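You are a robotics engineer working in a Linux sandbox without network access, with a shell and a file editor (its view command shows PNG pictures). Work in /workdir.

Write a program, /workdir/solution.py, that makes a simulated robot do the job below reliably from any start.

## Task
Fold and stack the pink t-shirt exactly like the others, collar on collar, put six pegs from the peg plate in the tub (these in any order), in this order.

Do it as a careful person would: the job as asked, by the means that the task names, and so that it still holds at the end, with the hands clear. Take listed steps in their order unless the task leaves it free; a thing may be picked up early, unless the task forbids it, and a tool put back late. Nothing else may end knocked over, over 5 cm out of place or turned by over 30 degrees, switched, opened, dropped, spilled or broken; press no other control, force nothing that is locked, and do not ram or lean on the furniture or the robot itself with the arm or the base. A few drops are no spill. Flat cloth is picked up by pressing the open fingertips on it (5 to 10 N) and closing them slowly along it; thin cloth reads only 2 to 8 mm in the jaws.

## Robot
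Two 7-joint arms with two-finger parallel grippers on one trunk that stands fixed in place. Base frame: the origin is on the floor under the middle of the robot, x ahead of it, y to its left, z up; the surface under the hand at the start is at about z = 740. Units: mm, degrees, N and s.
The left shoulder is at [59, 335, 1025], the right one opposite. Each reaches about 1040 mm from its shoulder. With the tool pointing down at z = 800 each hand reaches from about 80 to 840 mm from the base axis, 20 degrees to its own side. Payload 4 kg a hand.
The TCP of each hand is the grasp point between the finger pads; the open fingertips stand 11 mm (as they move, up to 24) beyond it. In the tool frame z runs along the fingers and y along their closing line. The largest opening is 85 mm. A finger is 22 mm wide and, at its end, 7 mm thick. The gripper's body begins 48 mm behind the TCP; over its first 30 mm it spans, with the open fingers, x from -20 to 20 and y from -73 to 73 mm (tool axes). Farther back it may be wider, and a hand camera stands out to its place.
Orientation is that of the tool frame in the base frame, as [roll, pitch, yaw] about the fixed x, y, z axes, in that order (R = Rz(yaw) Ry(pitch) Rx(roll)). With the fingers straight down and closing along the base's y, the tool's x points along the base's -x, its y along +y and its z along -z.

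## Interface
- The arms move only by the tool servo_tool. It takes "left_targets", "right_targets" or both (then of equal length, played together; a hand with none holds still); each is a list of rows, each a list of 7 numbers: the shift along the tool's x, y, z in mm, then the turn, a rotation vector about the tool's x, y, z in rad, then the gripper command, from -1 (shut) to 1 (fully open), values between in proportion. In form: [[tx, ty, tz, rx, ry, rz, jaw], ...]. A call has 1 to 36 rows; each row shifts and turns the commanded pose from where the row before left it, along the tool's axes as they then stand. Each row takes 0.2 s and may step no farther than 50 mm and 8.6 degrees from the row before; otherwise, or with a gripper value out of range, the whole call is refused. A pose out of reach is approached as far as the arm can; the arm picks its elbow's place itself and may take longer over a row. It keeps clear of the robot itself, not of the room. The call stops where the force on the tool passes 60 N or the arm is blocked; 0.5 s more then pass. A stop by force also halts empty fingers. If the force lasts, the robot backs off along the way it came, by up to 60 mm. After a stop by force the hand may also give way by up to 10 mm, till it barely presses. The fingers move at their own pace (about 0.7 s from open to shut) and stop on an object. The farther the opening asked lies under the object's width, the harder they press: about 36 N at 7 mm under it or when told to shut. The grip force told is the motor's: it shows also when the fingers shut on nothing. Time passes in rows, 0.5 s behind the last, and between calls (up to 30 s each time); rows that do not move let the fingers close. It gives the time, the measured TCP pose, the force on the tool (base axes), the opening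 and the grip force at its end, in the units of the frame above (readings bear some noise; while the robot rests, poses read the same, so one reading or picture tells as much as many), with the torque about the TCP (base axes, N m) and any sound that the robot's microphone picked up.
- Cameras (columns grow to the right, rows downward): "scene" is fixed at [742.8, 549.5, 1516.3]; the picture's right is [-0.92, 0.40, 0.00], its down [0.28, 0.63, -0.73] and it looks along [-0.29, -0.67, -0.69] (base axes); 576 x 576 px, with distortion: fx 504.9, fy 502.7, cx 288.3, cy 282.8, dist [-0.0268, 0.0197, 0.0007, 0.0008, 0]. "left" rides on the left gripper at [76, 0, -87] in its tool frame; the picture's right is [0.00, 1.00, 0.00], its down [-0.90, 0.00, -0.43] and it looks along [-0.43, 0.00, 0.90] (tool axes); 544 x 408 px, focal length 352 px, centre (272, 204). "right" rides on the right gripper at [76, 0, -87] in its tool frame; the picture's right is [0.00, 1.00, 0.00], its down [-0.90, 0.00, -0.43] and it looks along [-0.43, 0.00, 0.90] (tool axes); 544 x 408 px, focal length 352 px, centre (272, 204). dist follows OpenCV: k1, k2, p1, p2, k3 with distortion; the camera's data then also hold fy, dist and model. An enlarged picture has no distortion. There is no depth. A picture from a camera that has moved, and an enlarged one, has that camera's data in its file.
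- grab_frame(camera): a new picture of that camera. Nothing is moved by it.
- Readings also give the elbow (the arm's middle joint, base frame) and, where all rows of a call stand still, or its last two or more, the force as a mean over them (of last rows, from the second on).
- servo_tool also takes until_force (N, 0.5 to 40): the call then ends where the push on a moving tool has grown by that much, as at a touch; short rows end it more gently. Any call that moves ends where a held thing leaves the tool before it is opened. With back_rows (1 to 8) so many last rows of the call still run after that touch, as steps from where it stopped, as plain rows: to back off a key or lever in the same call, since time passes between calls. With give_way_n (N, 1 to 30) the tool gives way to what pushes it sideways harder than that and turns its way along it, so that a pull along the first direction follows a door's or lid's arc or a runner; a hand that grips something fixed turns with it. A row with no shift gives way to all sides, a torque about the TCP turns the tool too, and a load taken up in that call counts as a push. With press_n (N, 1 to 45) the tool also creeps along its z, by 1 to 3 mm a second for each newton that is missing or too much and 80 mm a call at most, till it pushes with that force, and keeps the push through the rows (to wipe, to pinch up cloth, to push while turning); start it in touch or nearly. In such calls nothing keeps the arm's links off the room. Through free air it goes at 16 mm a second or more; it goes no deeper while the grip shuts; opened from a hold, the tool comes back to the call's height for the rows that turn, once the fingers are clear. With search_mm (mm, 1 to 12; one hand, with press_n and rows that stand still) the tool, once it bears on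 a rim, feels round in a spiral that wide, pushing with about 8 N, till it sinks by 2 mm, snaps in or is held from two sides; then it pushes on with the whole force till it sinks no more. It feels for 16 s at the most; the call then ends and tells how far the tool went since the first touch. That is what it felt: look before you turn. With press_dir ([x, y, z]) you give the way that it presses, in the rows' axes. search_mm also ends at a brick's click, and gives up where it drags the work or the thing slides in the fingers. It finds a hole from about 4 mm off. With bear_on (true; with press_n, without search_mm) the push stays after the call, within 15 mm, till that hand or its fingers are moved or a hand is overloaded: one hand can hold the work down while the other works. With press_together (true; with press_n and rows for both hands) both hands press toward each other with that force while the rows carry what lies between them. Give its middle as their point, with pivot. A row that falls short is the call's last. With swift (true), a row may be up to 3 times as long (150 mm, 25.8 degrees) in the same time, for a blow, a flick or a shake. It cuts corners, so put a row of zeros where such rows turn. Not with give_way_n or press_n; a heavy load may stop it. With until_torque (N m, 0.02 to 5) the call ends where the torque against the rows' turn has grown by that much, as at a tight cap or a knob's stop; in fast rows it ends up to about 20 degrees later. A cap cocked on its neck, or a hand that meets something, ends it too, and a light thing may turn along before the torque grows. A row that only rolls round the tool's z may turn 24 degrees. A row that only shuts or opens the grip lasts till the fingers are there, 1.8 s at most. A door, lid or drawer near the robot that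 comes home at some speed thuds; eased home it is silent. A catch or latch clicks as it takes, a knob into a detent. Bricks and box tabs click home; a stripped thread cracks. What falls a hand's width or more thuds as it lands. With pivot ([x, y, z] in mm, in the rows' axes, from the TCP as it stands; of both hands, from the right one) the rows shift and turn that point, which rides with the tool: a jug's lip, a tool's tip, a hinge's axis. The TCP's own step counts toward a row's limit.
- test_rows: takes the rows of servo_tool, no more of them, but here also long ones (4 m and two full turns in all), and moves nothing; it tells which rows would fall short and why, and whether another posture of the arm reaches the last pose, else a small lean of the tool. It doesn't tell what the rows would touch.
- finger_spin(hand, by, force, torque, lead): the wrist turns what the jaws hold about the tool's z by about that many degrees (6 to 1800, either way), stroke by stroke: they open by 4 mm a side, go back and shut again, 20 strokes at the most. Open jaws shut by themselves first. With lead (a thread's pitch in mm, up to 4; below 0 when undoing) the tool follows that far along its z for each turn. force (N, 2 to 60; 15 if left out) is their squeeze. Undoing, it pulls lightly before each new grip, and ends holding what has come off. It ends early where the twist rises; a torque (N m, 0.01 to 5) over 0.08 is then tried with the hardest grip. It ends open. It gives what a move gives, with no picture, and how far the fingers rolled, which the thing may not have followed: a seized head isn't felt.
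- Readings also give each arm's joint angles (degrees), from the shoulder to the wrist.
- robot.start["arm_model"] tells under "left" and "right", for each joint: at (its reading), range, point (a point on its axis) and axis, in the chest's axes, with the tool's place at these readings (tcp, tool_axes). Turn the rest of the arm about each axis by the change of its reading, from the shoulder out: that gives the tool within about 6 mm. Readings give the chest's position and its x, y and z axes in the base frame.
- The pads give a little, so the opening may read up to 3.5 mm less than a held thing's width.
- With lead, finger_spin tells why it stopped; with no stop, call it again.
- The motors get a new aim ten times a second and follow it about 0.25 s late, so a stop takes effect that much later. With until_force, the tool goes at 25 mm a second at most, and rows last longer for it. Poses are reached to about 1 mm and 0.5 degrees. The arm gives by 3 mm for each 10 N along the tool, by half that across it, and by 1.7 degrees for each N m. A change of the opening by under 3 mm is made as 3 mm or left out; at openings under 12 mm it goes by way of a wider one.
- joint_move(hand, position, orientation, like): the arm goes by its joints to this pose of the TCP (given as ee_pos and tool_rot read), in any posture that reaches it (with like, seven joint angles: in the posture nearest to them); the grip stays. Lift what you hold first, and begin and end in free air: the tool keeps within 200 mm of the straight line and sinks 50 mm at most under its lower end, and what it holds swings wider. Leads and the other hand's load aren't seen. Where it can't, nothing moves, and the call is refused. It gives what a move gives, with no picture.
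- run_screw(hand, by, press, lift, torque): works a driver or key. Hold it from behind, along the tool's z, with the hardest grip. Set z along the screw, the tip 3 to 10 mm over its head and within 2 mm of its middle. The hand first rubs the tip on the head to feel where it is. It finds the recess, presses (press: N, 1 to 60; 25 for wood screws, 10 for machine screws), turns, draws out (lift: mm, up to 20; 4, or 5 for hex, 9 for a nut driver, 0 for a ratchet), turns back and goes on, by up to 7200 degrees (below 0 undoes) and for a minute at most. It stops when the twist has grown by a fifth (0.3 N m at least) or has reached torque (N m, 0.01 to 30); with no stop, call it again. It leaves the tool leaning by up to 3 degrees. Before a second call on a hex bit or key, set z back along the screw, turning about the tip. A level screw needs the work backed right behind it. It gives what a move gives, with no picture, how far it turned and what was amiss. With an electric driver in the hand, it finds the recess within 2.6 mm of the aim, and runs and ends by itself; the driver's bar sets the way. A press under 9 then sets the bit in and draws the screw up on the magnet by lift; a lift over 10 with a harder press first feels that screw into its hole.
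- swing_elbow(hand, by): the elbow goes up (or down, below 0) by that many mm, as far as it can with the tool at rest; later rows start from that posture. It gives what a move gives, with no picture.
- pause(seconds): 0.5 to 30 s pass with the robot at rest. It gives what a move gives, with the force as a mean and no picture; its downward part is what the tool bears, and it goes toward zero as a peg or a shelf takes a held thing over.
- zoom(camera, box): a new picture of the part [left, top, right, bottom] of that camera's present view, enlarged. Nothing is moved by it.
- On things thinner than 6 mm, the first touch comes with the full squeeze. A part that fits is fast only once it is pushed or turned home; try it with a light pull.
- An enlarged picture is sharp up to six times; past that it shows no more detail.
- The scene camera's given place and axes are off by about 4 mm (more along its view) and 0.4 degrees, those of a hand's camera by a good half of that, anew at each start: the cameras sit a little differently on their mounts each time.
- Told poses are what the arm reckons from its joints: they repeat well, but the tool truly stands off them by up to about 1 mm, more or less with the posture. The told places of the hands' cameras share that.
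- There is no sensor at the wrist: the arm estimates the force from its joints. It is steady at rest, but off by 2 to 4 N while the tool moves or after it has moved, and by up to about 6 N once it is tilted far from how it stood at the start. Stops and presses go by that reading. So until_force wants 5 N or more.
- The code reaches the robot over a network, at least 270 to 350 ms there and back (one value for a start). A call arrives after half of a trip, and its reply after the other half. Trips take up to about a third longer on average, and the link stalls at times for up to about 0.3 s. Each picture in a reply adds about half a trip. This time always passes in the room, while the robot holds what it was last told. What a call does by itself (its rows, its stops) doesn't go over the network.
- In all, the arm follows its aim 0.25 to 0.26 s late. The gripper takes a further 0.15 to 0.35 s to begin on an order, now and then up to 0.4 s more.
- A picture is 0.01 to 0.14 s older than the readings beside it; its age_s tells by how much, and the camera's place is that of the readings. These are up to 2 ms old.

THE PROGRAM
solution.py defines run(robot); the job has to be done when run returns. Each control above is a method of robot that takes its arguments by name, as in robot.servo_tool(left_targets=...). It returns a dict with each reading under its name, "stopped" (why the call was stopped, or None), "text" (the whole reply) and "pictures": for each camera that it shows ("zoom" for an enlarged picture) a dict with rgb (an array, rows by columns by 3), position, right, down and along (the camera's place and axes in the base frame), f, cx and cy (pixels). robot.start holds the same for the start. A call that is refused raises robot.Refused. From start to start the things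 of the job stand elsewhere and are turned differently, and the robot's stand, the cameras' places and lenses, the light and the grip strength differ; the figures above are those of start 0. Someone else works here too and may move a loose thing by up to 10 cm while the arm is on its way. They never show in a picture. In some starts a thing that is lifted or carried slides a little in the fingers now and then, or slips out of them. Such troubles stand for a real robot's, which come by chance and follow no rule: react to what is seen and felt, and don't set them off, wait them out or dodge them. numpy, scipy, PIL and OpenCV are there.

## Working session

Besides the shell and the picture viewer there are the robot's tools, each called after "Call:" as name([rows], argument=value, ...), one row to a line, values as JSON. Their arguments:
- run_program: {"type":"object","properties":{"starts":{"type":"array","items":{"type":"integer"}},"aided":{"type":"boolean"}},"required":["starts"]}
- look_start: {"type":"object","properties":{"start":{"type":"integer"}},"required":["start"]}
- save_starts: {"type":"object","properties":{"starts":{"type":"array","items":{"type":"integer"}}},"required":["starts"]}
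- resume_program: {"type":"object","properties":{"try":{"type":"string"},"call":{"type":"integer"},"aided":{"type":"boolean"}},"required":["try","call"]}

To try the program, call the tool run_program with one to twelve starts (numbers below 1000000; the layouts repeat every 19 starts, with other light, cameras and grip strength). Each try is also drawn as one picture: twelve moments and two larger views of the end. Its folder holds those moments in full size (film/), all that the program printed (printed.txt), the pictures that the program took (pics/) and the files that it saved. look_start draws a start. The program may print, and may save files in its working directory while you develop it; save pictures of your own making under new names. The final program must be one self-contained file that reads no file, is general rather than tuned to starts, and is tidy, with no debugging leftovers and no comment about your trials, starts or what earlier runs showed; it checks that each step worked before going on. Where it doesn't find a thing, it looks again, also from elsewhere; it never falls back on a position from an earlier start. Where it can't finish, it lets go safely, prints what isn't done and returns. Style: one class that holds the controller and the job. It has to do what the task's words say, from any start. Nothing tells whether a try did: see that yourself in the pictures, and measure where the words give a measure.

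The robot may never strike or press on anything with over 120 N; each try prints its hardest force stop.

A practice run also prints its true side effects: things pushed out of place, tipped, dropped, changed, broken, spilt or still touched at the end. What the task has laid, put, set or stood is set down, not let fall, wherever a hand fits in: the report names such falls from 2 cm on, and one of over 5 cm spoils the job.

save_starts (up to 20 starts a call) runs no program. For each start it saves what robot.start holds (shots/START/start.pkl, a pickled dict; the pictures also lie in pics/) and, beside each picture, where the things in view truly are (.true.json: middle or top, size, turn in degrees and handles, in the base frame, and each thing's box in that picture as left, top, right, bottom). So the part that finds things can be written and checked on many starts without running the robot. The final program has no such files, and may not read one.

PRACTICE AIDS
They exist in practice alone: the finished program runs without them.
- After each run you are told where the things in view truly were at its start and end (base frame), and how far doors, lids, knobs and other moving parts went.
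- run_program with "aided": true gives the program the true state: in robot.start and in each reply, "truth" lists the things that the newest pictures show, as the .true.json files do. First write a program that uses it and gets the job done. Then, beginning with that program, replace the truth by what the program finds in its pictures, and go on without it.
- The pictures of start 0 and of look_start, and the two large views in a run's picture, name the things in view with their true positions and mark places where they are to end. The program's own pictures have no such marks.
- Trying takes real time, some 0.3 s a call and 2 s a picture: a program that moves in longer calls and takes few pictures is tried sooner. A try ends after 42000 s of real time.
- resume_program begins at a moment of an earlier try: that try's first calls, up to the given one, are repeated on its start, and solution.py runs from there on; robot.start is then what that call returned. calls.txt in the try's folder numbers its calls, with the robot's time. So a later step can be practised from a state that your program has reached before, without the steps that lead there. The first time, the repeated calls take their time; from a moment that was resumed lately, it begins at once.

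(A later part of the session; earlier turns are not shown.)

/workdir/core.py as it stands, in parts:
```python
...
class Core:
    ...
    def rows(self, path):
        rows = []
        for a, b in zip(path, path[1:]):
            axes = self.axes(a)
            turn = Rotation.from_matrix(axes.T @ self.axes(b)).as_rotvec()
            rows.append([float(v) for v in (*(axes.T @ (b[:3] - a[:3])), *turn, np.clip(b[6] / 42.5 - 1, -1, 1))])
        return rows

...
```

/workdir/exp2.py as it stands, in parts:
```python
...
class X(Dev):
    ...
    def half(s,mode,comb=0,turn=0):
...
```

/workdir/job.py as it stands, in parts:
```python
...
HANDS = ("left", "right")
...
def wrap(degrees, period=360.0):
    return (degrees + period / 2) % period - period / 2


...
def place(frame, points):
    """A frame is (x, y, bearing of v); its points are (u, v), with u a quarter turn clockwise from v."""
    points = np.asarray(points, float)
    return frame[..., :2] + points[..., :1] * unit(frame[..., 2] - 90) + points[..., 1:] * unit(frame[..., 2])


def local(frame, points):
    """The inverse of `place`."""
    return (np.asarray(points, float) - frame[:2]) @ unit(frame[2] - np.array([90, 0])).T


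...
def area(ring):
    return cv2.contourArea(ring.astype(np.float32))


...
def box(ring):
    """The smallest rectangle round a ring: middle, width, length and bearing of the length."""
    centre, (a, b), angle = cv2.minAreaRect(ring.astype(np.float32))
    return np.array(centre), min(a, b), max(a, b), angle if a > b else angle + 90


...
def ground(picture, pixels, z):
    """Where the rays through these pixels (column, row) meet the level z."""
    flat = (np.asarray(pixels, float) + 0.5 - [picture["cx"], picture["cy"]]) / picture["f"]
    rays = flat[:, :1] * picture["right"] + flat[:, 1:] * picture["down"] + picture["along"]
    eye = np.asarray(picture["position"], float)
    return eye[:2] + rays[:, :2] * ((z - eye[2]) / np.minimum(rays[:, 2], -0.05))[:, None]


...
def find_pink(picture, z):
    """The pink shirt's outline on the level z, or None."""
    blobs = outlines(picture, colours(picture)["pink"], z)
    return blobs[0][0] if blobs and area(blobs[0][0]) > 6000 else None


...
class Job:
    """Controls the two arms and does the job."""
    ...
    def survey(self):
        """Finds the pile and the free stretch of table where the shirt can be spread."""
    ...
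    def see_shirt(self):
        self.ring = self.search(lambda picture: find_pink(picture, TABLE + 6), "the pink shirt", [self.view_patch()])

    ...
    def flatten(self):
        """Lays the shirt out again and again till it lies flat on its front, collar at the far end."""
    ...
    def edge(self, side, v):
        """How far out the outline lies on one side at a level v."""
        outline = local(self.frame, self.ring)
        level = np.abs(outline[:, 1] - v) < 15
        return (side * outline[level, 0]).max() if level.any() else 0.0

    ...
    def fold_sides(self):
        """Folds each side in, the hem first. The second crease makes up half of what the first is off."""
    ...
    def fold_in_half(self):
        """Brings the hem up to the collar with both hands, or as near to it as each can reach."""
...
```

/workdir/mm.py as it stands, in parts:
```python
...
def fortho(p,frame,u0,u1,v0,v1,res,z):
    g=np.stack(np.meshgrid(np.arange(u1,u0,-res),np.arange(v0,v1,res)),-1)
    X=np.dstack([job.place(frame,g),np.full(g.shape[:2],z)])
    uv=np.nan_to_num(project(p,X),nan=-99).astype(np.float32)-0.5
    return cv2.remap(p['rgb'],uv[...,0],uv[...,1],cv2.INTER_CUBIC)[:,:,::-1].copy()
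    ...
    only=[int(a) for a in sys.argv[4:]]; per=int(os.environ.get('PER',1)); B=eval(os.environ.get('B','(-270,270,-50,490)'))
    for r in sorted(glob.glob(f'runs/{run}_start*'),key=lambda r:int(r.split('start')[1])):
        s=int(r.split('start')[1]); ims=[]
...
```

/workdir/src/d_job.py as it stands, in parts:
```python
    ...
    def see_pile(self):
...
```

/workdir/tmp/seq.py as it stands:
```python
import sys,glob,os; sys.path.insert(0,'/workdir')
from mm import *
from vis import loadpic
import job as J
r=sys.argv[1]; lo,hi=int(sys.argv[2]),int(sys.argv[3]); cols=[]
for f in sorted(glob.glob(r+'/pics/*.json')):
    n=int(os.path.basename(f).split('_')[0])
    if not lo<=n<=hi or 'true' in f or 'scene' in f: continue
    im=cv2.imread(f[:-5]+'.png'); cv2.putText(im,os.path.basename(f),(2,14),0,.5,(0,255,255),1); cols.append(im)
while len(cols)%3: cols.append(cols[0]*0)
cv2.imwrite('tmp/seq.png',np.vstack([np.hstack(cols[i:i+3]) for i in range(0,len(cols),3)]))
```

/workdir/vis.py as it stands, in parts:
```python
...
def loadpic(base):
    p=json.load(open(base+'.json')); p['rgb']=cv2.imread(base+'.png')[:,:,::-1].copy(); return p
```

View /workdir/tmp/v.png

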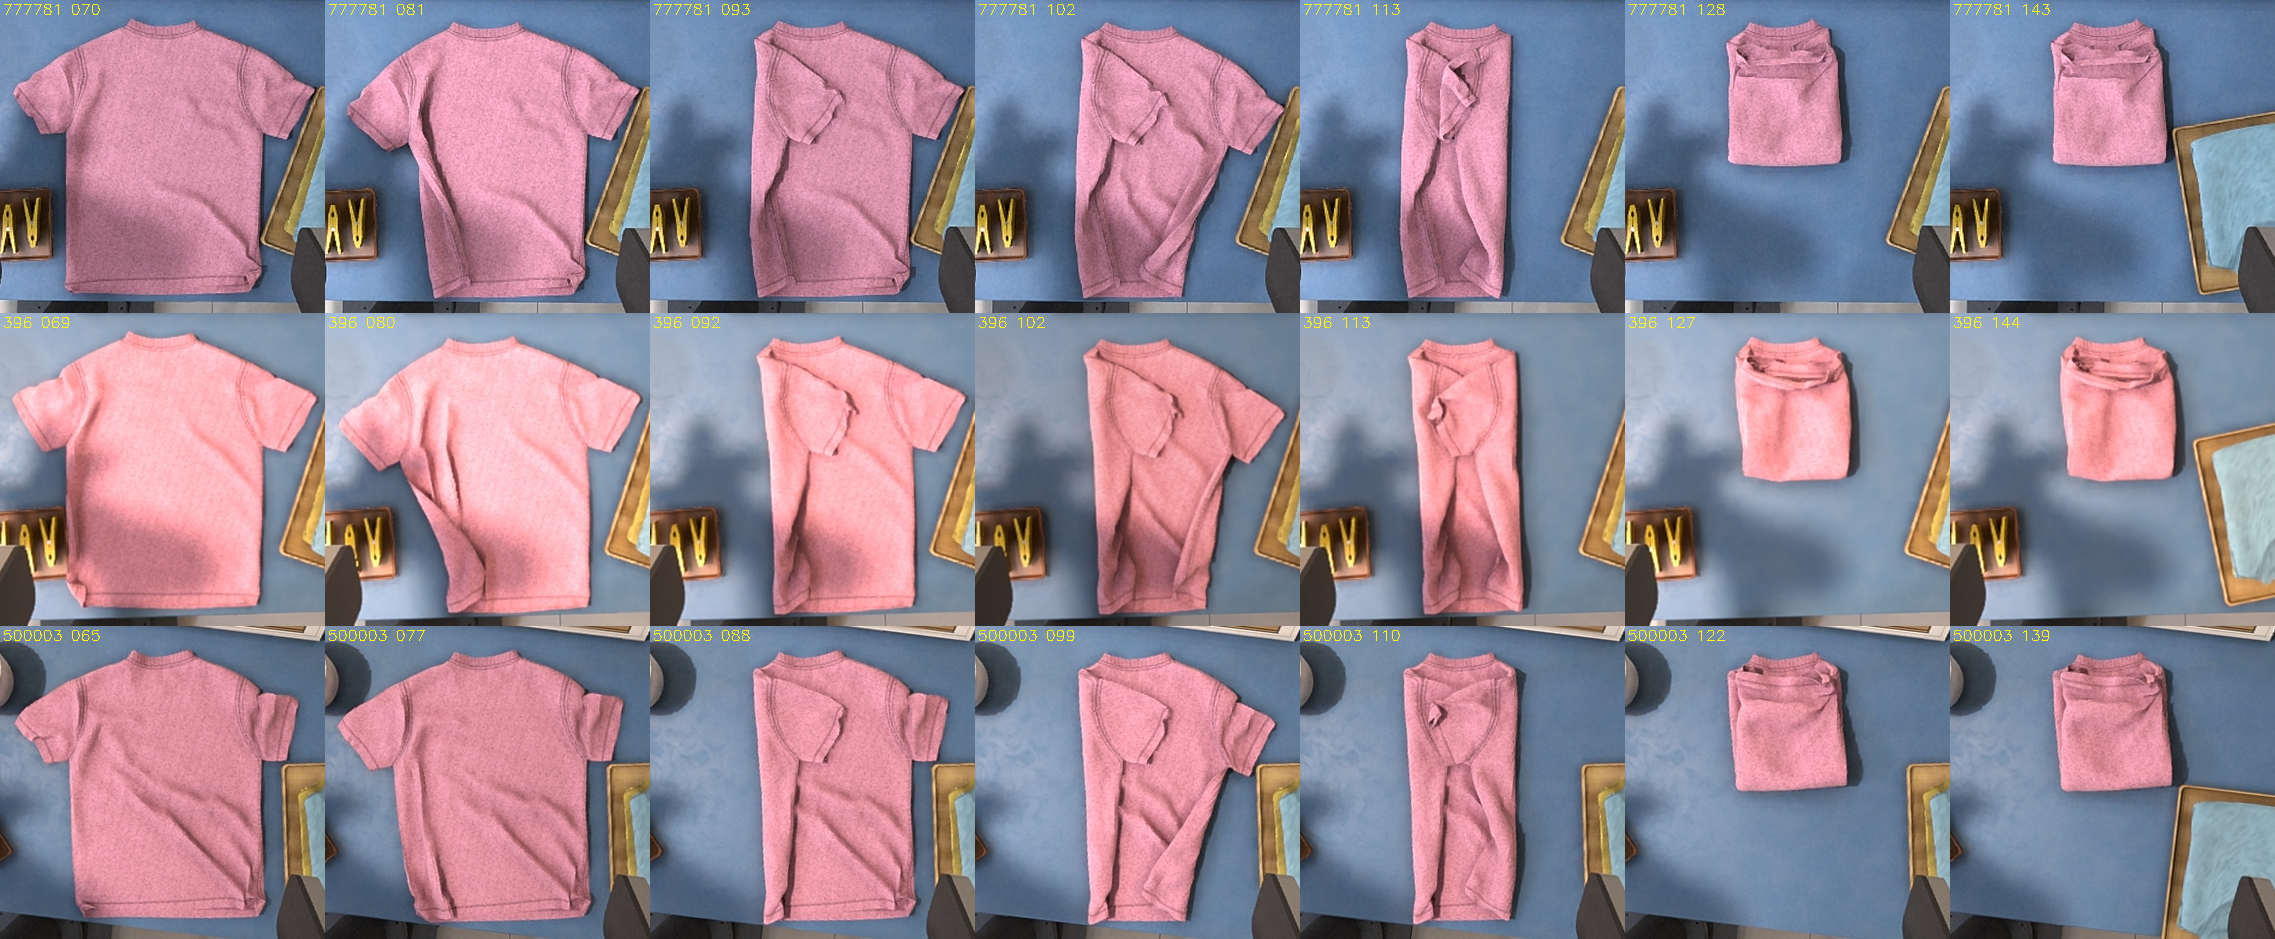

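```bash
cd /workdir
grep -h "held thing" runs/02[058]_*/log.txt | cut -c1-260 | awk '{print}' | head -60; grep -c "held thing" runs/02[058]_*/log.txt | awk -F: '{s+=$2} END {print s}'
```

```text
0
```

```bash
cd /workdir && cat > tmp/half.py <<'E'
# half.py RUNS: offsets of the hem layer after the half fold
import sys,glob,os; sys.path.insert(0,'/workdir')
from mm import *
from vis import loadpic
import job as J
cols=[]; rows=[]
for run in sys.argv[1].split(','):
  for r in sorted(glob.glob(f'runs/{run}_start*'),key=lambda r:int(r.split('start')[1])):
    s=r.split('start')[1]; P=[]
    if sys.argv[2:] and s not in sys.argv[2:]: continue
    for f in sorted(glob.glob(r+'/pics/*.json')):
        if 'scene' in f or '/000_' in f or 'true' in f: continue
        p=loadpic(f[:-5]); p={k:(np.array(v) if isinstance(v,list) else v) for k,v in p.items()}
        if p['position'][2]<1380: continue
        ring=J.find_pink(p,746)
        if ring is not None and J.area(ring)>25000: P.append((p,ring,f,J.box(ring)))
    k=[i for i,x in enumerate(P) if x[3][2]>380 and x[3][1]<240 and i+1<len(P) and P[i+1][3][2]<300]
    if not k: print(s,'none'); continue
    k=k[-1]; c,w,l,a=P[k][3]; a=180+J.wrap(a-180,180); fr=np.r_[c,a]; o=J.local(fr,P[k][1]); fr[:2]=J.place(fr,(0,o[:,1].min()))
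    A=J.local(fr,P[k][1]); B=J.local(fr,P[k+1][1])
    E=lambda o,sd,v:(sd*o[abs(o[:,1]-v)<10,0]).max()
    vs=(60,100,140,190)
    print(s.rjust(6),int(s)%19,'L before',[round(E(A,1,v)) for v in vs],'after',[round(E(B,1,v)) for v in vs],'| R before',[round(E(A,-1,v)) for v in vs],'after',[round(E(B,-1,v)) for v in vs],'| hem L',[round(E(A,1,v)) for v in (280,340,400)],'R',[round(E(A,-1,v)) for v in (280,340,400)])
    rows.append([[E(o,sd,v) for v in vs] for o in (A,B) for sd in (1,-1)])
    ims=[fortho(P[i][0],fr,-125,125,-15,245,.8,752) for i in (k,k+1)]
    for im in ims[1:]:
        cv2.polylines(im,[np.rint(np.c_[(125-A[:,0])/.8,(A[:,1]+15)/.8]).astype(np.int32)],True,(0,255,0),1)
    cv2.putText(ims[1],s,(2,14),0,.5,(0,255,255),1); cols.append(ims[1])
print(np.mean(rows,0).round(1))
P=int(os.environ.get('PER',6))
while len(cols)%P: cols.append(cols[0]*0)
cv2.imwrite('tmp/v.png',np.vstack([np.hstack(cols[i:i+P]) for i in range(0,len(cols),P)]))
E
python3 tmp/half.py 035,036
```

```text
   361 0 L before [85, 89, 91, 93] after [87, 90, 91, 89] | R before [91, 93, 92, 92] after [91, 93, 94, 99] | hem L [88, 83, 78] R [90, 91, 91]
   362 1 L before [89, 88, 85, 83] after [86, 86, 83, 83] | R before [89, 89, 86, 83] after [90, 91, 90, 89] | hem L [89, 87, 84] R [80, 78, 70]
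   364 3 L before [94, 94, 90, 87] after [94, 95, 91, 91] | R before [94, 94, 93, 93] after [94, 96, 97, 99] | hem L [85, 77, 68] R [94, 95, 92]
   366 5 L before [91, 92, 92, 89] after [89, 90, 89, 85] | R before [92, 91, 89, 89] after [93, 93, 95, 99] | hem L [82, 79, 71] R [88, 87, 90]
   367 6 L before [84, 85, 86, 89] after [82, 82, 87, 95] | R before [87, 90, 87, 87] after [90, 93, 96, 99] | hem L [88, 88, 80] R [88, 89, 86]
   368 7 L before [83, 87, 89, 94] after [93, 90, 94, 95] | R before [93, 93, 91, 93] after [88, 89, 94, 102] | hem L [92, 88, 79] R [92, 89, 80]
   370 9 L before [87, 89, 91, 90] after [91, 88, 90, 99] | R before [91, 92, 89, 89] after [91, 91, 93, 94] | hem L [89, 89, 81] R [92, 88, 85]
   372 11 L before [86, 90, 89, 90] after [86, 90, 90, 89] | R before [89, 88, 83, 80] after [91, 89, 86, 87] | hem L [85, 84, 85] R [75, 68, 61]
   373 12 L before [89, 89, 89, 86] after [88, 88, 86, 86] | R before [89, 89, 86, 86] after [90, 90, 93, 95] | hem L [82, 82, 72] R [86, 80, 77]
   375 14 L before [88, 90, 90, 91] after [87, 90, 91, 100] | R before [91, 90, 90, 90] after [90, 91, 93, 99] | hem L [88, 85, 74] R [89, 89, 85]
   378 17 L before [89, 89, 85, 81] after [86, 84, 81, 75] | R before [90, 90, 88, 87] after [93, 95, 95, 96] | hem L [72, 71, 71] R [90, 87, 82]
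   379 18 L before [89, 89, 86, 81] after [93, 92, 92, 91] | R before [91, 91, 89, 89] after [91, 91, 93, 97] | hem L [82, 82, 81] R [87, 91, 87]
   382 2 L before [83, 85, 85, 84] after [84, 85, 84, 84] | R before [85, 85, 85, 85] after [86, 87, 88, 89] | hem L [77, 74, 68] R [84, 85, 82]
   384 4 L before [83, 85, 85, 84] after [82, 79, 76, 69] | R before [85, 85, 84, 82] after [91, 92, 98, 105] | hem L [84, 82, 79] R [78, 73, 66]
   388 8 L before [84, 86, 87, 89] after [85, 88, 90, 92] | R before [89, 87, 85, 86] after [91, 89, 90, 93] | hem L [84, 79, 71] R [88, 89, 89]
   390 10 L before [86, 85, 79, 73] after [82, 85, 83, 80] | R before [88, 87, 84, 81] after [95, 91, 83, 76] | hem L [75, 82, 85] R [73, 65, 59]
   393 13 L before [89, 88, 85, 84] after [86, 86, 88, 89] | R before [89, 89, 88, 86] after [90, 92, 89, 89] | hem L [81, 76, 77] R [83, 82, 77]
   395 15 L before [94, 92, 90, 88] after [94, 91, 89, 87] | R before [94, 95, 92, 91] after [95, 97, 95, 95] | hem L [86, 85, 77] R [91, 87, 81]
   396 16 L before [80, 81, 80, 81] after [84, 83, 71, 81] | R before [86, 86, 83, 80] after [96, 98, 97, 94] | hem L [82, 81, 84] R [81, 80, 81]
123457 14 L before [88, 89, 87, 86] after [87, 87, 89, 89] | R before [85, 89, 89, 89] after [88, 90, 92, 92] | hem L [81, 80, 80] R [87, 83, 79]
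500003 18 L before [91, 91, 89, 88] after [92, 92, 90, 87] | R before [91, 91, 87, 84] after [90, 90, 92, 95] | hem L [88, 88, 90] R [81, 79, 72]
777781 16 L before [80, 82, 83, 86] after [87, 85, 84, 83] | R before [85, 86, 84, 84] after [90, 92, 97, 100] | hem L [85, 85, 77] R [85, 83, 84]
[[87.1 87.9 87.  86.1]
 [89.3 89.5 87.5 86.6]
 [87.5 87.5 86.7 87.3]
 [91.2 91.8 92.8 94.6]]
```

View /workdir/tmp/v.png

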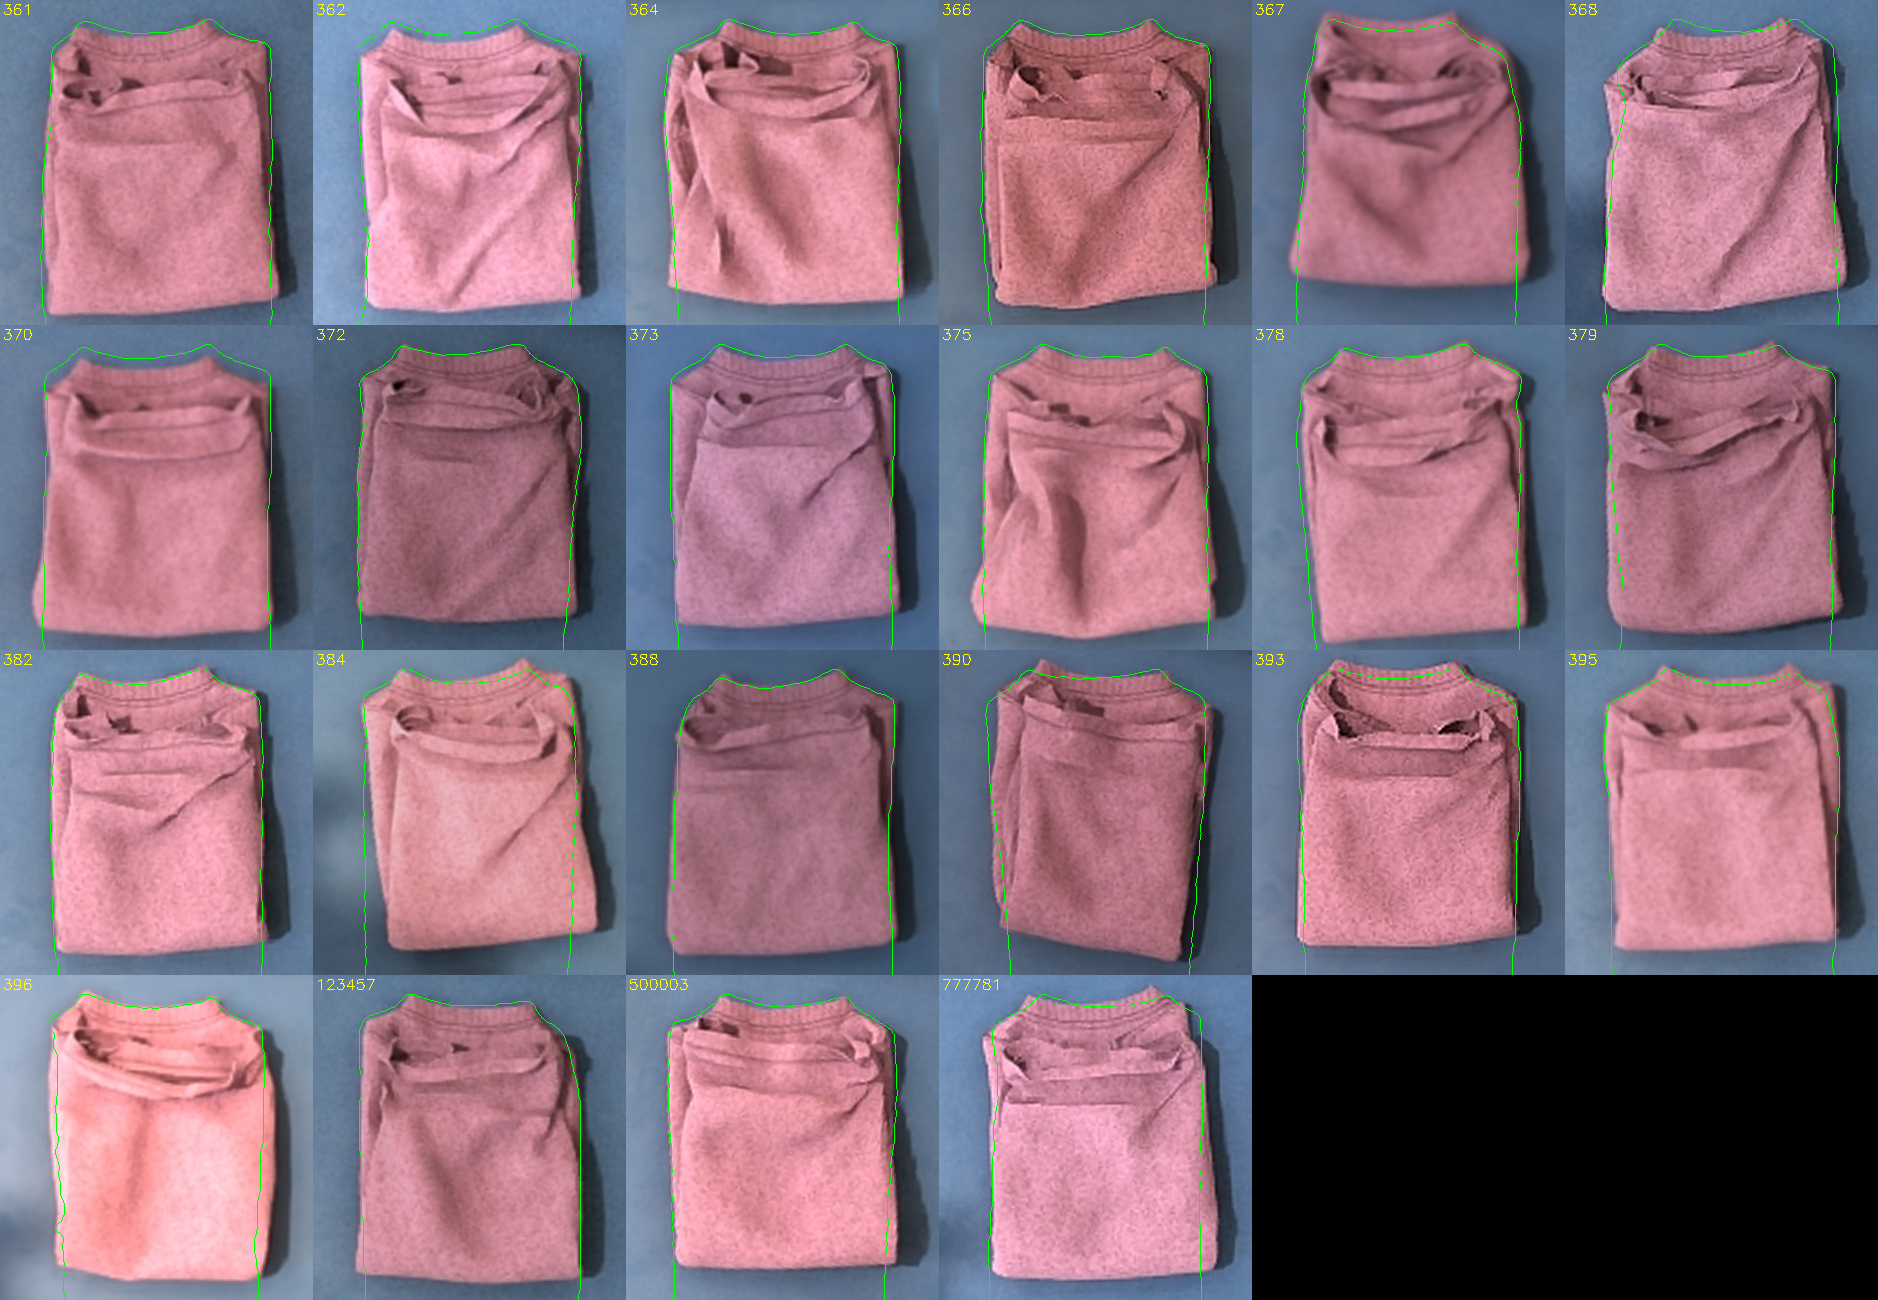

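```bash
cd /workdir && cat fake.py | head -60; cat > tmp/replay.py <<'E'
# offline replay of a run's recorded pictures through job.py (moves are only book-kept)
import sys,glob,os,pickle; sys.path.insert(0,'/workdir')
import numpy as np
from vis import loadpic
import job as J
from job import *
class Stop(Exception): pass
class R:
    Refused=KeyError
    def __init__(s,r):
        s.start=pickle.load(open('/workdir/shots/0/start.pkl','rb'))
        s.fs=[f for f in sorted(glob.glob(r+'/pics/*.json')) if 'scene' not in f and '/000_' not in f and 'true' not in f]; s.k=0
    def grab_frame(s,camera):
        if s.k>=len(s.fs): raise Stop
        p=loadpic(s.fs[s.k][:-5]); s.k+=1
        return {'pictures':{camera:{k:(np.array(v) if isinstance(v,list) else v) for k,v in p.items()}}}
class Rep(Job):
    def __init__(s,r):
        s.L=[]; Job.__init__(s,R(r)); s.now=dict(s.now)
        for h in HANDS: s.now[h+'_opening']=4.; s.now[h+'_contact_force']=[0,0,0]
    def log(s,*a): s.L.append(a)
    def move(s,routes,step=48.,resumes=8,**o):
        s.last=routes
        for h,r in routes.items():
            g=r[-1] if isinstance(r,list) else r; s.aim[h]=np.array(g[0] if isinstance(g,tuple) else g)
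        return True
    def swing(s,h,p): s.aim[h][:6]=p[:6]
    def straighten(s,h): pass
def runs(names,only=()):
    for run in names.split(','):
        for r in sorted(glob.glob(f'/workdir/runs/{run}_start*'),key=lambda r:int(r.split('start')[1])):
            s=r.split('start')[1]
            if not only or s in only: yield s,r
E
cat > tmp/half2.py <<'E'
import sys; sys.path.insert(0,'/workdir/tmp')
from replay import *
np.set_printoptions(precision=0,suppress=True,linewidth=200)
class H(Rep):
    def pinch_end(s,fr,*a,**k):
        s.held=Rep.pinch_end(s,fr,*a,**k); s.p0={h:s.aim[h].copy() for h in HANDS}; return s.held
    def let_go(s,*a,**k): s.p1={h:s.aim[h].copy() for h in HANDS}; Rep.let_go(s,*a,**k)
out=[]
for s,r in runs(sys.argv[1],sys.argv[2:]):
    d=H(r); d.survey(); d.flatten(); d.fold_sides()
    E=lambda v:((d.edge(1,v)-d.edge(-1,v))/2,d.edge(1,v)+d.edge(-1,v))
    b=np.array([E(v) for v in (70,100,130,190,250,300,350,400)])
    d.fold_in_half(); p0,p1=d.p0,d.p1; d.see_shirt(); a=np.array([E(v) for v in (70,100,130,190)])
    lean=lambda p:np.r_[local(d.frame*[0,0,1],p[4:6]),wrap(p[3]-d.frame[2]+180)]
    print(s.rjust(6),'mid',b[:,0],'w',b[[1,4,6,7],1],'held',d.held[:,0],'mean %.0f'%d.held[:,0].mean(),'| shift seen',a[:,0]-b[:4,0],'| L',lean(p0['left']),lean(p1['left']),'R',lean(p0['right']),lean(p1['right']),flush=True)
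E
time python3 tmp/half2.py 035,036
```

```text
# dry run against canned pictures of a survey run: catches exceptions, shows plans and routes
import sys,os,pickle,glob,numpy as np,cv2
sys.path.insert(0,'/workdir')
from scipy.spatial.transform import Rotation as Ro
from job import *
from dev import OFF
class Fake:
    class Refused(Exception): pass
    def __init__(s,start):
        s.start=pickle.load(open(f'/workdir/shots/{start%19}/start.pkl','rb')); s.st={k:v for k,v in s.start.items() if k!='pictures'}; s.st['stopped']=None; s.off=np.array(OFF[start%19]); s.k=0
        r=glob.glob(f'/workdir/runs/0[01][09]_start{start%19}')[0]; s.P={os.path.basename(f)[1:-4]:pickle.load(open(f,'rb'))['pic'] for f in glob.glob(r+'/p*.pkl')}
        s.cloth=[pickle.load(open(f,'rb'))['pic'] for f in sorted(glob.glob('/workdir/runs/008_start19/p0[0-6]*.pkl'))+['/workdir/runs/008_start171/p06f.pkl']*9]
    def servo_tool(s,**k):
        for h in HANDS:
            rows=k.get(h+'_targets')
            if not rows: continue
            assert len(rows)<=36
            R=Ro.from_euler('xyz',s.st[h+'_tool_rot'],degrees=True); p=np.array(s.st[h+'_ee_pos'],float); m=3 if k.get('swift') else 1; n=len(rows)
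            for r in rows:
                assert np.isfinite(r).all() and np.linalg.norm(r[:3])<=50*m and np.degrees(np.linalg.norm(r[3:6]))<=8.6*m,r
                p=p+R.apply(r[:3]); R=R*Ro.from_rotvec(r[3:6]); z=R.apply([0,0,1]); d=norm(p-310*z-SHOULDER[h])
                if not 250<d<730: s.bad=max(getattr(s,'bad',0),abs(d-490)-240); print('  STRAIN',h,p.round(),round(d),__import__("solution").stage())
            s.st[h+'_ee_pos']=list(p); s.st[h+'_tool_rot']=list(R.as_euler('xyz',degrees=True)); s.st[h+'_opening']=max(8,42.5*(r[6]+1))
        s.st['time_s']+=.2*n+.8; return dict(s.st)
    def joint_move(s,hand,position,orientation,like):
        s.st[hand+'_ee_pos']=position; s.st[hand+'_tool_rot']=orientation; s.st[hand+'_joint angles']=like; s.st['time_s']+=7; return dict(s.st)
    def zoom(s,camera,box): return dict(s.st,pictures={'zoom':s.P['02s']})
    def pause(s,seconds): return dict(s.st)
    def grab_frame(s,camera):
        import solution; st=solution.stage(); d=sys._getframe(1).f_locals['s'].d
        if 'see_shirt' in st or st==['stack']:
            p=dict(s.cloth[s.k]); s.k+=1; p['position']=np.array(p['position'])+np.r_[d.plan[:2]-[720,-335],0]
        elif 'see_pile' in st: p=s.P['04pile'] if 'sweep' not in st else s.P['03s']
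        elif st[0]=='draw_out_heap': p=s.P['00s' if s.off[1]>=100 else '01s']
        elif st[0]=='survey': p=s.P[('00s' if camera=='left' else '01s') if d.plan is None else '05patch']
        else: p=s.P['06pegs']
        return dict(s.st,pictures={camera:p})
if __name__=='__main__':
    import solution
    for st in map(int,sys.argv[1:]):
        os.makedirs(f'/tmp/fake_start{st}',exist_ok=True); os.chdir(f'/tmp/fake_start{st}'); os.system('rm -f *'); f=Fake(st); solution.run(f); print(st,round(f.st['time_s']))
   361 mid [-7. -5. -4. -2. -3. -3. -6. -8.] w [183. 183. 175. 172.] held [ 44. -59.] mean -7 | shift seen [-69. -73. -73. -76.] | L [-24.  -0. -90.] [-24. -25. -90.] R [ 16.  -0. -90.] [ 16. -25. -90.]
   362 mid [-4. -4. -4. -4.  0.  1.  1.  4.] w [178. 169. 165. 157.] held [ 56. -46.] mean 5 | shift seen [-42. -44. -44. -44.] | L [ -8.  -0. -90.] [ -8. -25. -90.] R [ 32.   0. -90.] [ 32. -25. -90.]
   364 mid [14. 14. 13. 10.  8.  7.  2. -1.] w [189. 178. 172. 161.] held [ 47. -50.] mean -1 | shift seen [-42. -44. -45. -45.] | L [-24.  -0. -90.] [-24. -25. -90.] R [ 16.   0. -90.] [ 16. -25. -90.]
   366 mid [-3. -1.  0.  2.  2.  2.  2. -1.] w [183. 172. 166. 162.] held [ 56. -54.] mean 1 | shift seen [-41. -42. -41. -42.] | L [ 0.  0. 90.] [  0. -25.  90.] R [  8.  -0. -90.] [  8. -25. -90.]
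   367 mid [ -8.  -9.  -9.  -8.  -8. -12. -13. -16.] w [175. 177. 177. 170.] held [ 35. -76.] mean -21 | shift seen [-38. -36. -34. -32.] | L [-30.  -0. -90.] [-52. -38. -90.] R [  0.   0. -90.] [ -0. -25. -90.]
   368 mid [ 9.  9. 10. 10.  8.  7.  5.  3.] w [178. 187. 178. 162.] held [ 58. -50.] mean 4 | shift seen [-41. -41. -43. -46.] | L [ 0.  0. 80.] [ -0. -25.  80.] R [  8.  -0. -90.] [  8. -25. -90.]
   370 mid [-6. -5. -3. -3. -3. -4. -3. -5.] w [181. 183. 177. 168.] held [ 47. -57.] mean -5 | shift seen [-43. -43. -45. -46.] | L [ -8.   0. -90.] [ -8. -25. -90.] R [ 32.   0. -90.] [ 32. -25. -90.]
   372 mid [-7. -6. -4. -2. -1. -1.  2.  5.] w [179. 162. 153. 147.] held [ 55. -52.] mean 2 | shift seen [-45. -44. -42. -37.] | L [-42.   0. -90.] [-58. -26. -90.] R [  0.   0. -90.] [ -0. -25. -90.]
   373 mid [7. 7. 8. 8. 6. 6. 9. 7.] w [179. 172. 162. 151.] held [ 58. -44.] mean 7 | shift seen [-35. -34. -35. -36.] | L [ -8.  -0. -90.] [ -8. -25. -90.] R [ 32.  -0. -90.] [ 32. -25. -90.]
   375 mid [8. 9. 9. 9. 8. 8. 6. 3.] w [180. 179. 175. 165.] held [ 51. -46.] mean 2 | shift seen [-45. -46. -47. -49.] | L [-16.  -0. -90.] [-16. -25. -90.] R [ 24.  -0. -90.] [ 24. -25. -90.]
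   378 mid [ 2.  2.  2.  2.  0. -0.  2.  6.] w [178. 164. 159. 154.] held [ 56. -50.] mean 3 | shift seen [-70. -69. -67. -64.] | L [-30.   0. -90.] [-30. -25. -90.] R [  0.   0. -90.] [  0. -25. -90.]
   379 mid [ -5.  -5.  -5.  -8.  -8.  -8. -10.  -9.] w [180. 170. 173. 169.] held [ 43. -69.] mean -13 | shift seen [-40. -36. -32. -25.] | L [-30.  -0. -90.] [-30. -25. -90.] R [  0.   0. -90.] [ -0. -25. -90.]
   382 mid [-5. -3. -2. -0. -1.  0.  0.  1.] w [170. 164. 159. 151.] held [ 54. -48.] mean 3 | shift seen [-24. -26. -28. -29.] | L [ -8.   0. -90.] [ -8. -25. -90.] R [ 32.  -0. -90.] [ 32. -25. -90.]
   384 mid [3. 3. 2. 1. 2. 1. 2. 2.] w [171. 162. 154. 146.] held [ 54. -48.] mean 3 | shift seen [-61. -57. -55. -52.] | L [ -8.   0. -90.] [ -8. -25. -90.] R [ 53.   9. 100.] [ 53. -16. 100.]
   388 mid [-2.  1.  2.  5.  4.  2.  1. -0.] w [174. 176. 167. 160.] held [ 49. -62.] mean -7 | shift seen [-38. -40. -39. -40.] | L [-42.  -0. -90.] [-42. -25. -90.] R [ -8.  -0. -90.] [ -8. -25. -90.]
   390 mid [ -5.  -6.  -8. -12. -13.  -8.  -5.  -2.] w [173. 145. 146. 144.] held [ 59. -50.] mean 5 | shift seen [-43. -37. -29. -14.] | L [ 8. -1. 80.] [  8. -26.  80.] R [ 16.  -0. -90.] [ 16. -25. -90.]
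   393 mid [ -7.  -8.  -9. -10. -10. -12. -14. -13.] w [177. 166. 159. 155.] held [ 40. -62.] mean -11 | shift seen [-56. -55. -54. -52.] | L [ -8.  -0. -90.] [ -8. -25. -90.] R [ 32.  -0. -90.] [ 32. -25. -90.]
   395 mid [12. 11. 10. 10.  9.  7.  8.  8.] w [188. 179. 172. 161.] held [ 56. -50.] mean 3 | shift seen [-71. -70. -68. -67.] | L [-30.  -0. -90.] [-30. -25. -90.] R [  0.   0. -90.] [ -0. -25. -90.]
   396 mid [-15. -14. -14. -12. -14. -12. -13. -12.] w [167. 159. 161. 165.] held [ 42. -65.] mean -11 | shift seen [-24. -25. -24. -24.] | L [ -8.  -0. -90.] [ -8. -25. -90.] R [54.  0. 90.] [ 54. -25.  90.]
123457 mid [ 1. -0. -0. -2. -4. -4. -4. -2.] w [177. 172. 162. 159.] held [ 46. -51.] mean -2 | shift seen [-49. -49. -49. -48.] | L [-16.   0. -90.] [-16. -25. -90.] R [ 24.   0. -90.] [ 24. -25. -90.]
500003 mid [ 3.  3.  2.  1. -2. -3. -4. -4.] w [183. 169. 167. 161.] held [ 47. -59.] mean -6 | shift seen [-33. -32. -29. -25.] | L [-30.   0. -90.] [-30. -25. -90.] R [  0.   0. -90.] [ -0. -25. -90.]
777781 mid [ 6.  7.  8. 12. 12. 12. 15. 12.] w [167. 170. 168. 162.] held [ 63. -41.] mean 11 | shift seen [-16. -18. -20. -26.] | L [ -8.  -0. -90.] [ -8. -25. -90.] R [54. -0. 90.] [ 54. -25.  90.]
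real	0m52.720s
user	0m50.920s
sys	0m2.117s
```

```bash
cd /workdir && cat > tmp/half2.py <<'E'
import sys; sys.path.insert(0,'/workdir/tmp')
from replay import *
np.set_printoptions(precision=0,suppress=True,linewidth=200)
class H(Rep):
    def pinch_end(s,fr,*a,**k):
        s.held=Rep.pinch_end(s,fr,*a,**k); s.p0={h:s.aim[h].copy() for h in HANDS}; return s.held
    def let_go(s,*a,**k): s.p1={h:s.aim[h].copy() for h in HANDS}; s.route=s.last; Rep.let_go(s,*a,**k)
for s,r in runs(sys.argv[1],sys.argv[2:]):
  try:
    d=H(r); d.robot.fs=[f for f in d.robot.fs if 'zoom' not in f]; d.survey(); d.flatten(); d.fold_sides()
    E=lambda v:((d.edge(1,v)-d.edge(-1,v))/2,d.edge(1,v)+d.edge(-1,v))
    b=np.array([E(v) for v in (70,100,130,190,250,300,350,400)])
    d.fold_in_half(); p0,p1=d.p0,d.p1; d.see_pile(); d.see_shirt(); a=np.array([E(v) for v in (70,100,130,190)])
    lean=lambda p:np.r_[local(d.frame*[0,0,1],p[4:6]),wrap(p[3]-d.frame[2]+180)]
    print(s.rjust(6),int(s)%19,'hem-sh %3.0f'%(b[6:,0].mean()-b[:3,0].mean()),'cmd %3.0f'%(b[:3,0].mean()-d.held[:,0].mean()),'w',b[[1,7],1],'| seen',a[:,0]-b[:4,0],'| L',lean(p0['left']),'R',lean(p0['right']),np.array([lean(p)[0] for p in d.route['right']]),'cost %.0f'%[x for x in d.L if x[0]=='touch'][-1][2],flush=True)
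  except Exception as e: print(s,'x',repr(e))
E
time python3 tmp/half2.py 028,031,035,036
```

```text
305 x Mishap('the pile was not found')
   307 3 hem-sh  -3 cmd   8 w [173. 166.] | seen [ 2.  0.  1. -1.] | L [-30.  -0. -90.] R [  0.   0. -90.] [-0. -0. -0. -0. -0. -0. -0. -0.] cost 26
   309 5 hem-sh  -0 cmd  -2 w [169. 163.] | seen [1. 1. 2. 7.] | L [ 0.  0. 90.] R [  8.   0. -90.] [8. 8. 8. 8. 8. 8. 8. 8.] cost 32
   310 6 hem-sh  -8 cmd  11 w [179. 159.] | seen [-1. -2. -3. -7.] | L [-30.   0. -90.] R [  0.   0. -90.] [0. 0. 0. 0. 0. 0. 0. 0.] cost 21
   311 7 hem-sh   4 cmd   2 w [179. 158.] | seen [-0. -1. -2. -2.] | L [-30.   0. -90.] R [  0.   0. -90.] [-0. -0. -0. -0. -0. -0. -0. -0.] cost 32
   313 9 hem-sh   5 cmd  -7 w [177. 146.] | seen [ 2.  2.  1. -2.] | L [ -8.   0. -90.] R [ 32.  -0. -90.] [32. 32. 32. 32. 32. 32. 32. 32.] cost 37
   315 11 hem-sh  -8 cmd  13 w [179. 155.] | seen [-1. -1. -0. -5.] | L [-48.   0. -90.] R [  0.   0. -90.] [0. 0. 0. 0. 0. 0. 0. 0.] cost 26
   316 12 hem-sh   2 cmd  -4 w [183. 165.] | seen [ 2.  1.  1. -1.] | L [ -8.  -0. -90.] R [ 32.  -0. -90.] [32. 32. 32. 32. 32. 32. 32. 32.] cost 30
   321 17 hem-sh  -8 cmd  14 w [175. 167.] | seen [-1. -1. -2.  0.] | L [-30.   0. -90.] R [  0.   0. -90.] [-0. -0. -0. -0. -0. -0. -0. -0.] cost 24
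   322 18 hem-sh  -1 cmd   0 w [173. 156.] | seen [-1. -2. -2. -5.] | L [-24.   0. -90.] R [ 16.   0. -90.] [16. 16. 16. 16. 16. 16. 16. 16.] cost 28
   329 6 hem-sh  -4 cmd  11 w [176. 165.] | seen [ 1. -0. -1. -1.] | L [-30.  -0. -90.] R [  0.   0. -90.] [-0. -0. -0. -0. -0. -0. -0. -0.] cost 21
   334 11 hem-sh   2 cmd   3 w [176. 148.] | seen [ 0.  1. -0. -4.] | L [-36.   0. -90.] R [  0.   0. -90.] [0. 0. 0. 0. 0. 0. 0. 0.] cost 20
   342 0 hem-sh   7 cmd  -5 w [178. 138.] | seen [-0. -0.  0. -2.] | L [-30.  -0. -90.] R [  0.   0. -90.] [-0. -0. -0. -0. -0. -0. -0. -0.] cost 26
   343 1 hem-sh  -2 cmd   0 w [179. 165.] | seen [ 1.  1.  1. -1.] | L [-16.  -0. -90.] R [ 24.   0. -90.] [24. 24. 24. 24. 24. 24. 24. 24.] cost 29
   344 2 hem-sh  -2 cmd  -2 w [169. 164.] | seen [-0. -2. -4. -4.] | L [ -8.  -0. -90.] R [ 32.   0. -90.] [32. 32. 32. 32. 32. 32. 32. 32.] cost 30
   346 4 hem-sh   4 cmd  -7 w [175. 142.] | seen [ 2.  1.  1. -2.] | L [ -8.  -0. -90.] R [ 53.   9. 100.] [53. 53. 53. 53. 53. 53. 53. 53.] cost 65
   348 6 hem-sh  -4 cmd   9 w [181. 151.] | seen [-2. -1. -3. -4.] | L [-30.  -0. -90.] R [  0.   0. -90.] [-0. -0. -0. -0. -0. -0. -0. -0.] cost 21
   350 8 hem-sh  -1 cmd   9 w [173. 149.] | seen [-1.  0.  1.  1.] | L [-42.   0. -90.] R [ -8.   0. -90.] [-8. -8. -8. -8. -8. -8. -8. -8.] cost 38
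   352 10 hem-sh   4 cmd -11 w [170. 158.] | seen [-2. -0. -1. -3.] | L [ 8. -1. 80.] R [ 16.  -0. -90.] [16. 16. 16. 16. 16. 16. 16. 16.] cost 49
   353 11 hem-sh   2 cmd   2 w [176. 176.] | seen [-0. -1. -3. -7.] | L [-48.   0. -90.] R [  0.   0. -90.] [0. 0. 0. 0. 0. 0. 0. 0.] cost 26
   355 13 hem-sh   1 cmd  -1 w [183. 160.] | seen [-3. -6. -6. -3.] | L [ -8.  -0. -90.] R [ 32.   0. -90.] [32. 32. 32. 32. 32. 32. 32. 32.] cost 30
   356 14 hem-sh   5 cmd  -4 w [175. 147.] | seen [-3. -2. -2. -1.] | L [-16.   0. -90.] R [ 24.  -0. -90.] [24. 24. 24. 24. 24. 24. 24. 24.] cost 32
   357 15 hem-sh  -6 cmd  12 w [175. 166.] | seen [1. 1. 3. 7.] | L [-30.  -0. -90.] R [  0.   0. -90.] [0. 0. 0. 0. 0. 0. 0. 0.] cost 28
   358 16 hem-sh  -4 cmd   4 w [177. 159.] | seen [-1. -1.  1. -2.] | L [ -8.   0. -90.] R [54.  0. 90.] [54. 54. 54. 54. 54. 54. 54. 54.] cost 40
   361 0 hem-sh  -2 cmd   2 w [183. 172.] | seen [ 2.  0. -1. -5.] | L [-24.  -0. -90.] R [ 16.  -0. -90.] [16. 16. 16. 16. 16. 16. 16. 16.] cost 30
   362 1 hem-sh   7 cmd  -9 w [178. 157.] | seen [-2. -2. -3. -3.] | L [ -8.  -0. -90.] R [ 32.   0. -90.] [32. 32. 32. 32. 32. 32. 32. 32.] cost 37
   364 3 hem-sh -13 cmd  15 w [189. 161.] | seen [-0. -0. -1. -1.] | L [-24.  -0. -90.] R [ 16.   0. -90.] [16. 16. 16. 16. 16. 16. 16. 16.] cost 33
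   366 5 hem-sh   2 cmd  -2 w [183. 162.] | seen [-1. -2. -3. -7.] | L [ 0.  0. 90.] R [  8.  -0. -90.] [8. 8. 8. 8. 8. 8. 8. 8.] cost 32
   367 6 hem-sh  -6 cmd  12 w [175. 170.] | seen [-3. -3. -4. -3.] | L [-30.  -0. -90.] R [  0.   0. -90.] [-0. -0. -0. -0. -0. -0. -0. -0.] cost 21
   368 7 hem-sh  -5 cmd   6 w [178. 162.] | seen [ 8.  5.  3. -4.] | L [ 0.  0. 80.] R [  8.  -0. -90.] [8. 8. 8. 8. 8. 8. 8. 8.] cost 41
   370 9 hem-sh   1 cmd   0 w [181. 168.] | seen [ 2.  0. -2.  1.] | L [ -8.   0. -90.] R [ 32.   0. -90.] [32. 32. 32. 32. 32. 32. 32. 32.] cost 36
   372 11 hem-sh   9 cmd  -8 w [179. 147.] | seen [-1. -0. -1. -4.] | L [-42.   0. -90.] R [  0.   0. -90.] [-0. -0. -0. -0. -0. -0. -0. -0.] cost 24
   373 12 hem-sh   0 cmd   1 w [179. 151.] | seen [-1. -1. -3. -5.] | L [ -8.  -0. -90.] R [ 32.  -0. -90.] [32. 32. 32. 32. 32. 32. 32. 32.] cost 31
   375 14 hem-sh  -4 cmd   6 w [180. 165.] | seen [-1. -0. -1.  0.] | L [-16.  -0. -90.] R [ 24.  -0. -90.] [24. 24. 24. 24. 24. 24. 24. 24.] cost 33
   378 17 hem-sh   2 cmd  -1 w [178. 154.] | seen [-4. -4. -4. -7.] | L [-30.   0. -90.] R [  0.   0. -90.] [0. 0. 0. 0. 0. 0. 0. 0.] cost 24
   379 18 hem-sh  -4 cmd   8 w [180. 169.] | seen [ 2.  1.  1. -0.] | L [-30.  -0. -90.] R [  0.   0. -90.] [-0. -0. -0. -0. -0.  0. -0. -0.] cost 21
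   382 2 hem-sh   4 cmd  -6 w [170. 151.] | seen [ 0. -1. -2. -2.] | L [ -8.   0. -90.] R [ 32.  -0. -90.] [32. 32. 32. 32. 32. 32. 32. 32.] cost 31
   384 4 hem-sh  -1 cmd  -0 w [171. 146.] | seen [ -4.  -6. -10. -18.] | L [ -8.   0. -90.] R [ 53.   9. 100.] [53. 53. 53. 53. 53. 53. 53. 53.] cost 65
   388 8 hem-sh  -0 cmd   7 w [174. 160.] | seen [-1. -1.  0. -2.] | L [-42.  -0. -90.] R [ -8.  -0. -90.] [-8. -8. -8. -8. -8. -8. -8. -8.] cost 38
   390 10 hem-sh   3 cmd -11 w [173. 144.] | seen [-6. -2.  1.  6.] | L [ 8. -1. 80.] R [ 16.  -0. -90.] [16. 16. 16. 16. 16. 16. 16. 16.] cost 55
   393 13 hem-sh  -6 cmd   3 w [177. 155.] | seen [-2. -3. -0.  1.] | L [ -8.  -0. -90.] R [ 32.  -0. -90.] [32. 32. 32. 32. 32. 32. 32. 32.] cost 31
   395 15 hem-sh  -3 cmd   8 w [188. 161.] | seen [-1. -2. -1. -3.] | L [-30.  -0. -90.] R [  0.   0. -90.] [-0. -0. -0. -0. -0. -0. -0. -0.] cost 29
   396 16 hem-sh   2 cmd  -3 w [167. 165.] | seen [ -3.  -4. -11.  -7.] | L [ -8.  -0. -90.] R [54.  0. 90.] [54. 54. 54. 54. 54. 54. 54. 54.] cost 40
123457 14 hem-sh  -3 cmd   3 w [177. 159.] | seen [-2. -2. -2. -0.] | L [-16.   0. -90.] R [ 24.   0. -90.] [24. 24. 24. 24. 24. 24. 24. 24.] cost 32
500003 18 hem-sh  -7 cmd   8 w [183. 161.] | seen [ 2.  1. -1. -6.] | L [-30.   0. -90.] R [  0.   0. -90.] [-0. -0. -0. -0. -0. -0. -0. -0.] cost 23
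777781 16 hem-sh   6 cmd  -4 w [167. 162.] | seen [ 1. -2. -4. -9.] | L [ -8.  -0. -90.] R [54. -0. 90.] [54. 54. 54. 54. 54. 54. 54. 54.] cost 40
real	2m1.799s
user	1m57.350s
sys	0m3.598s
```

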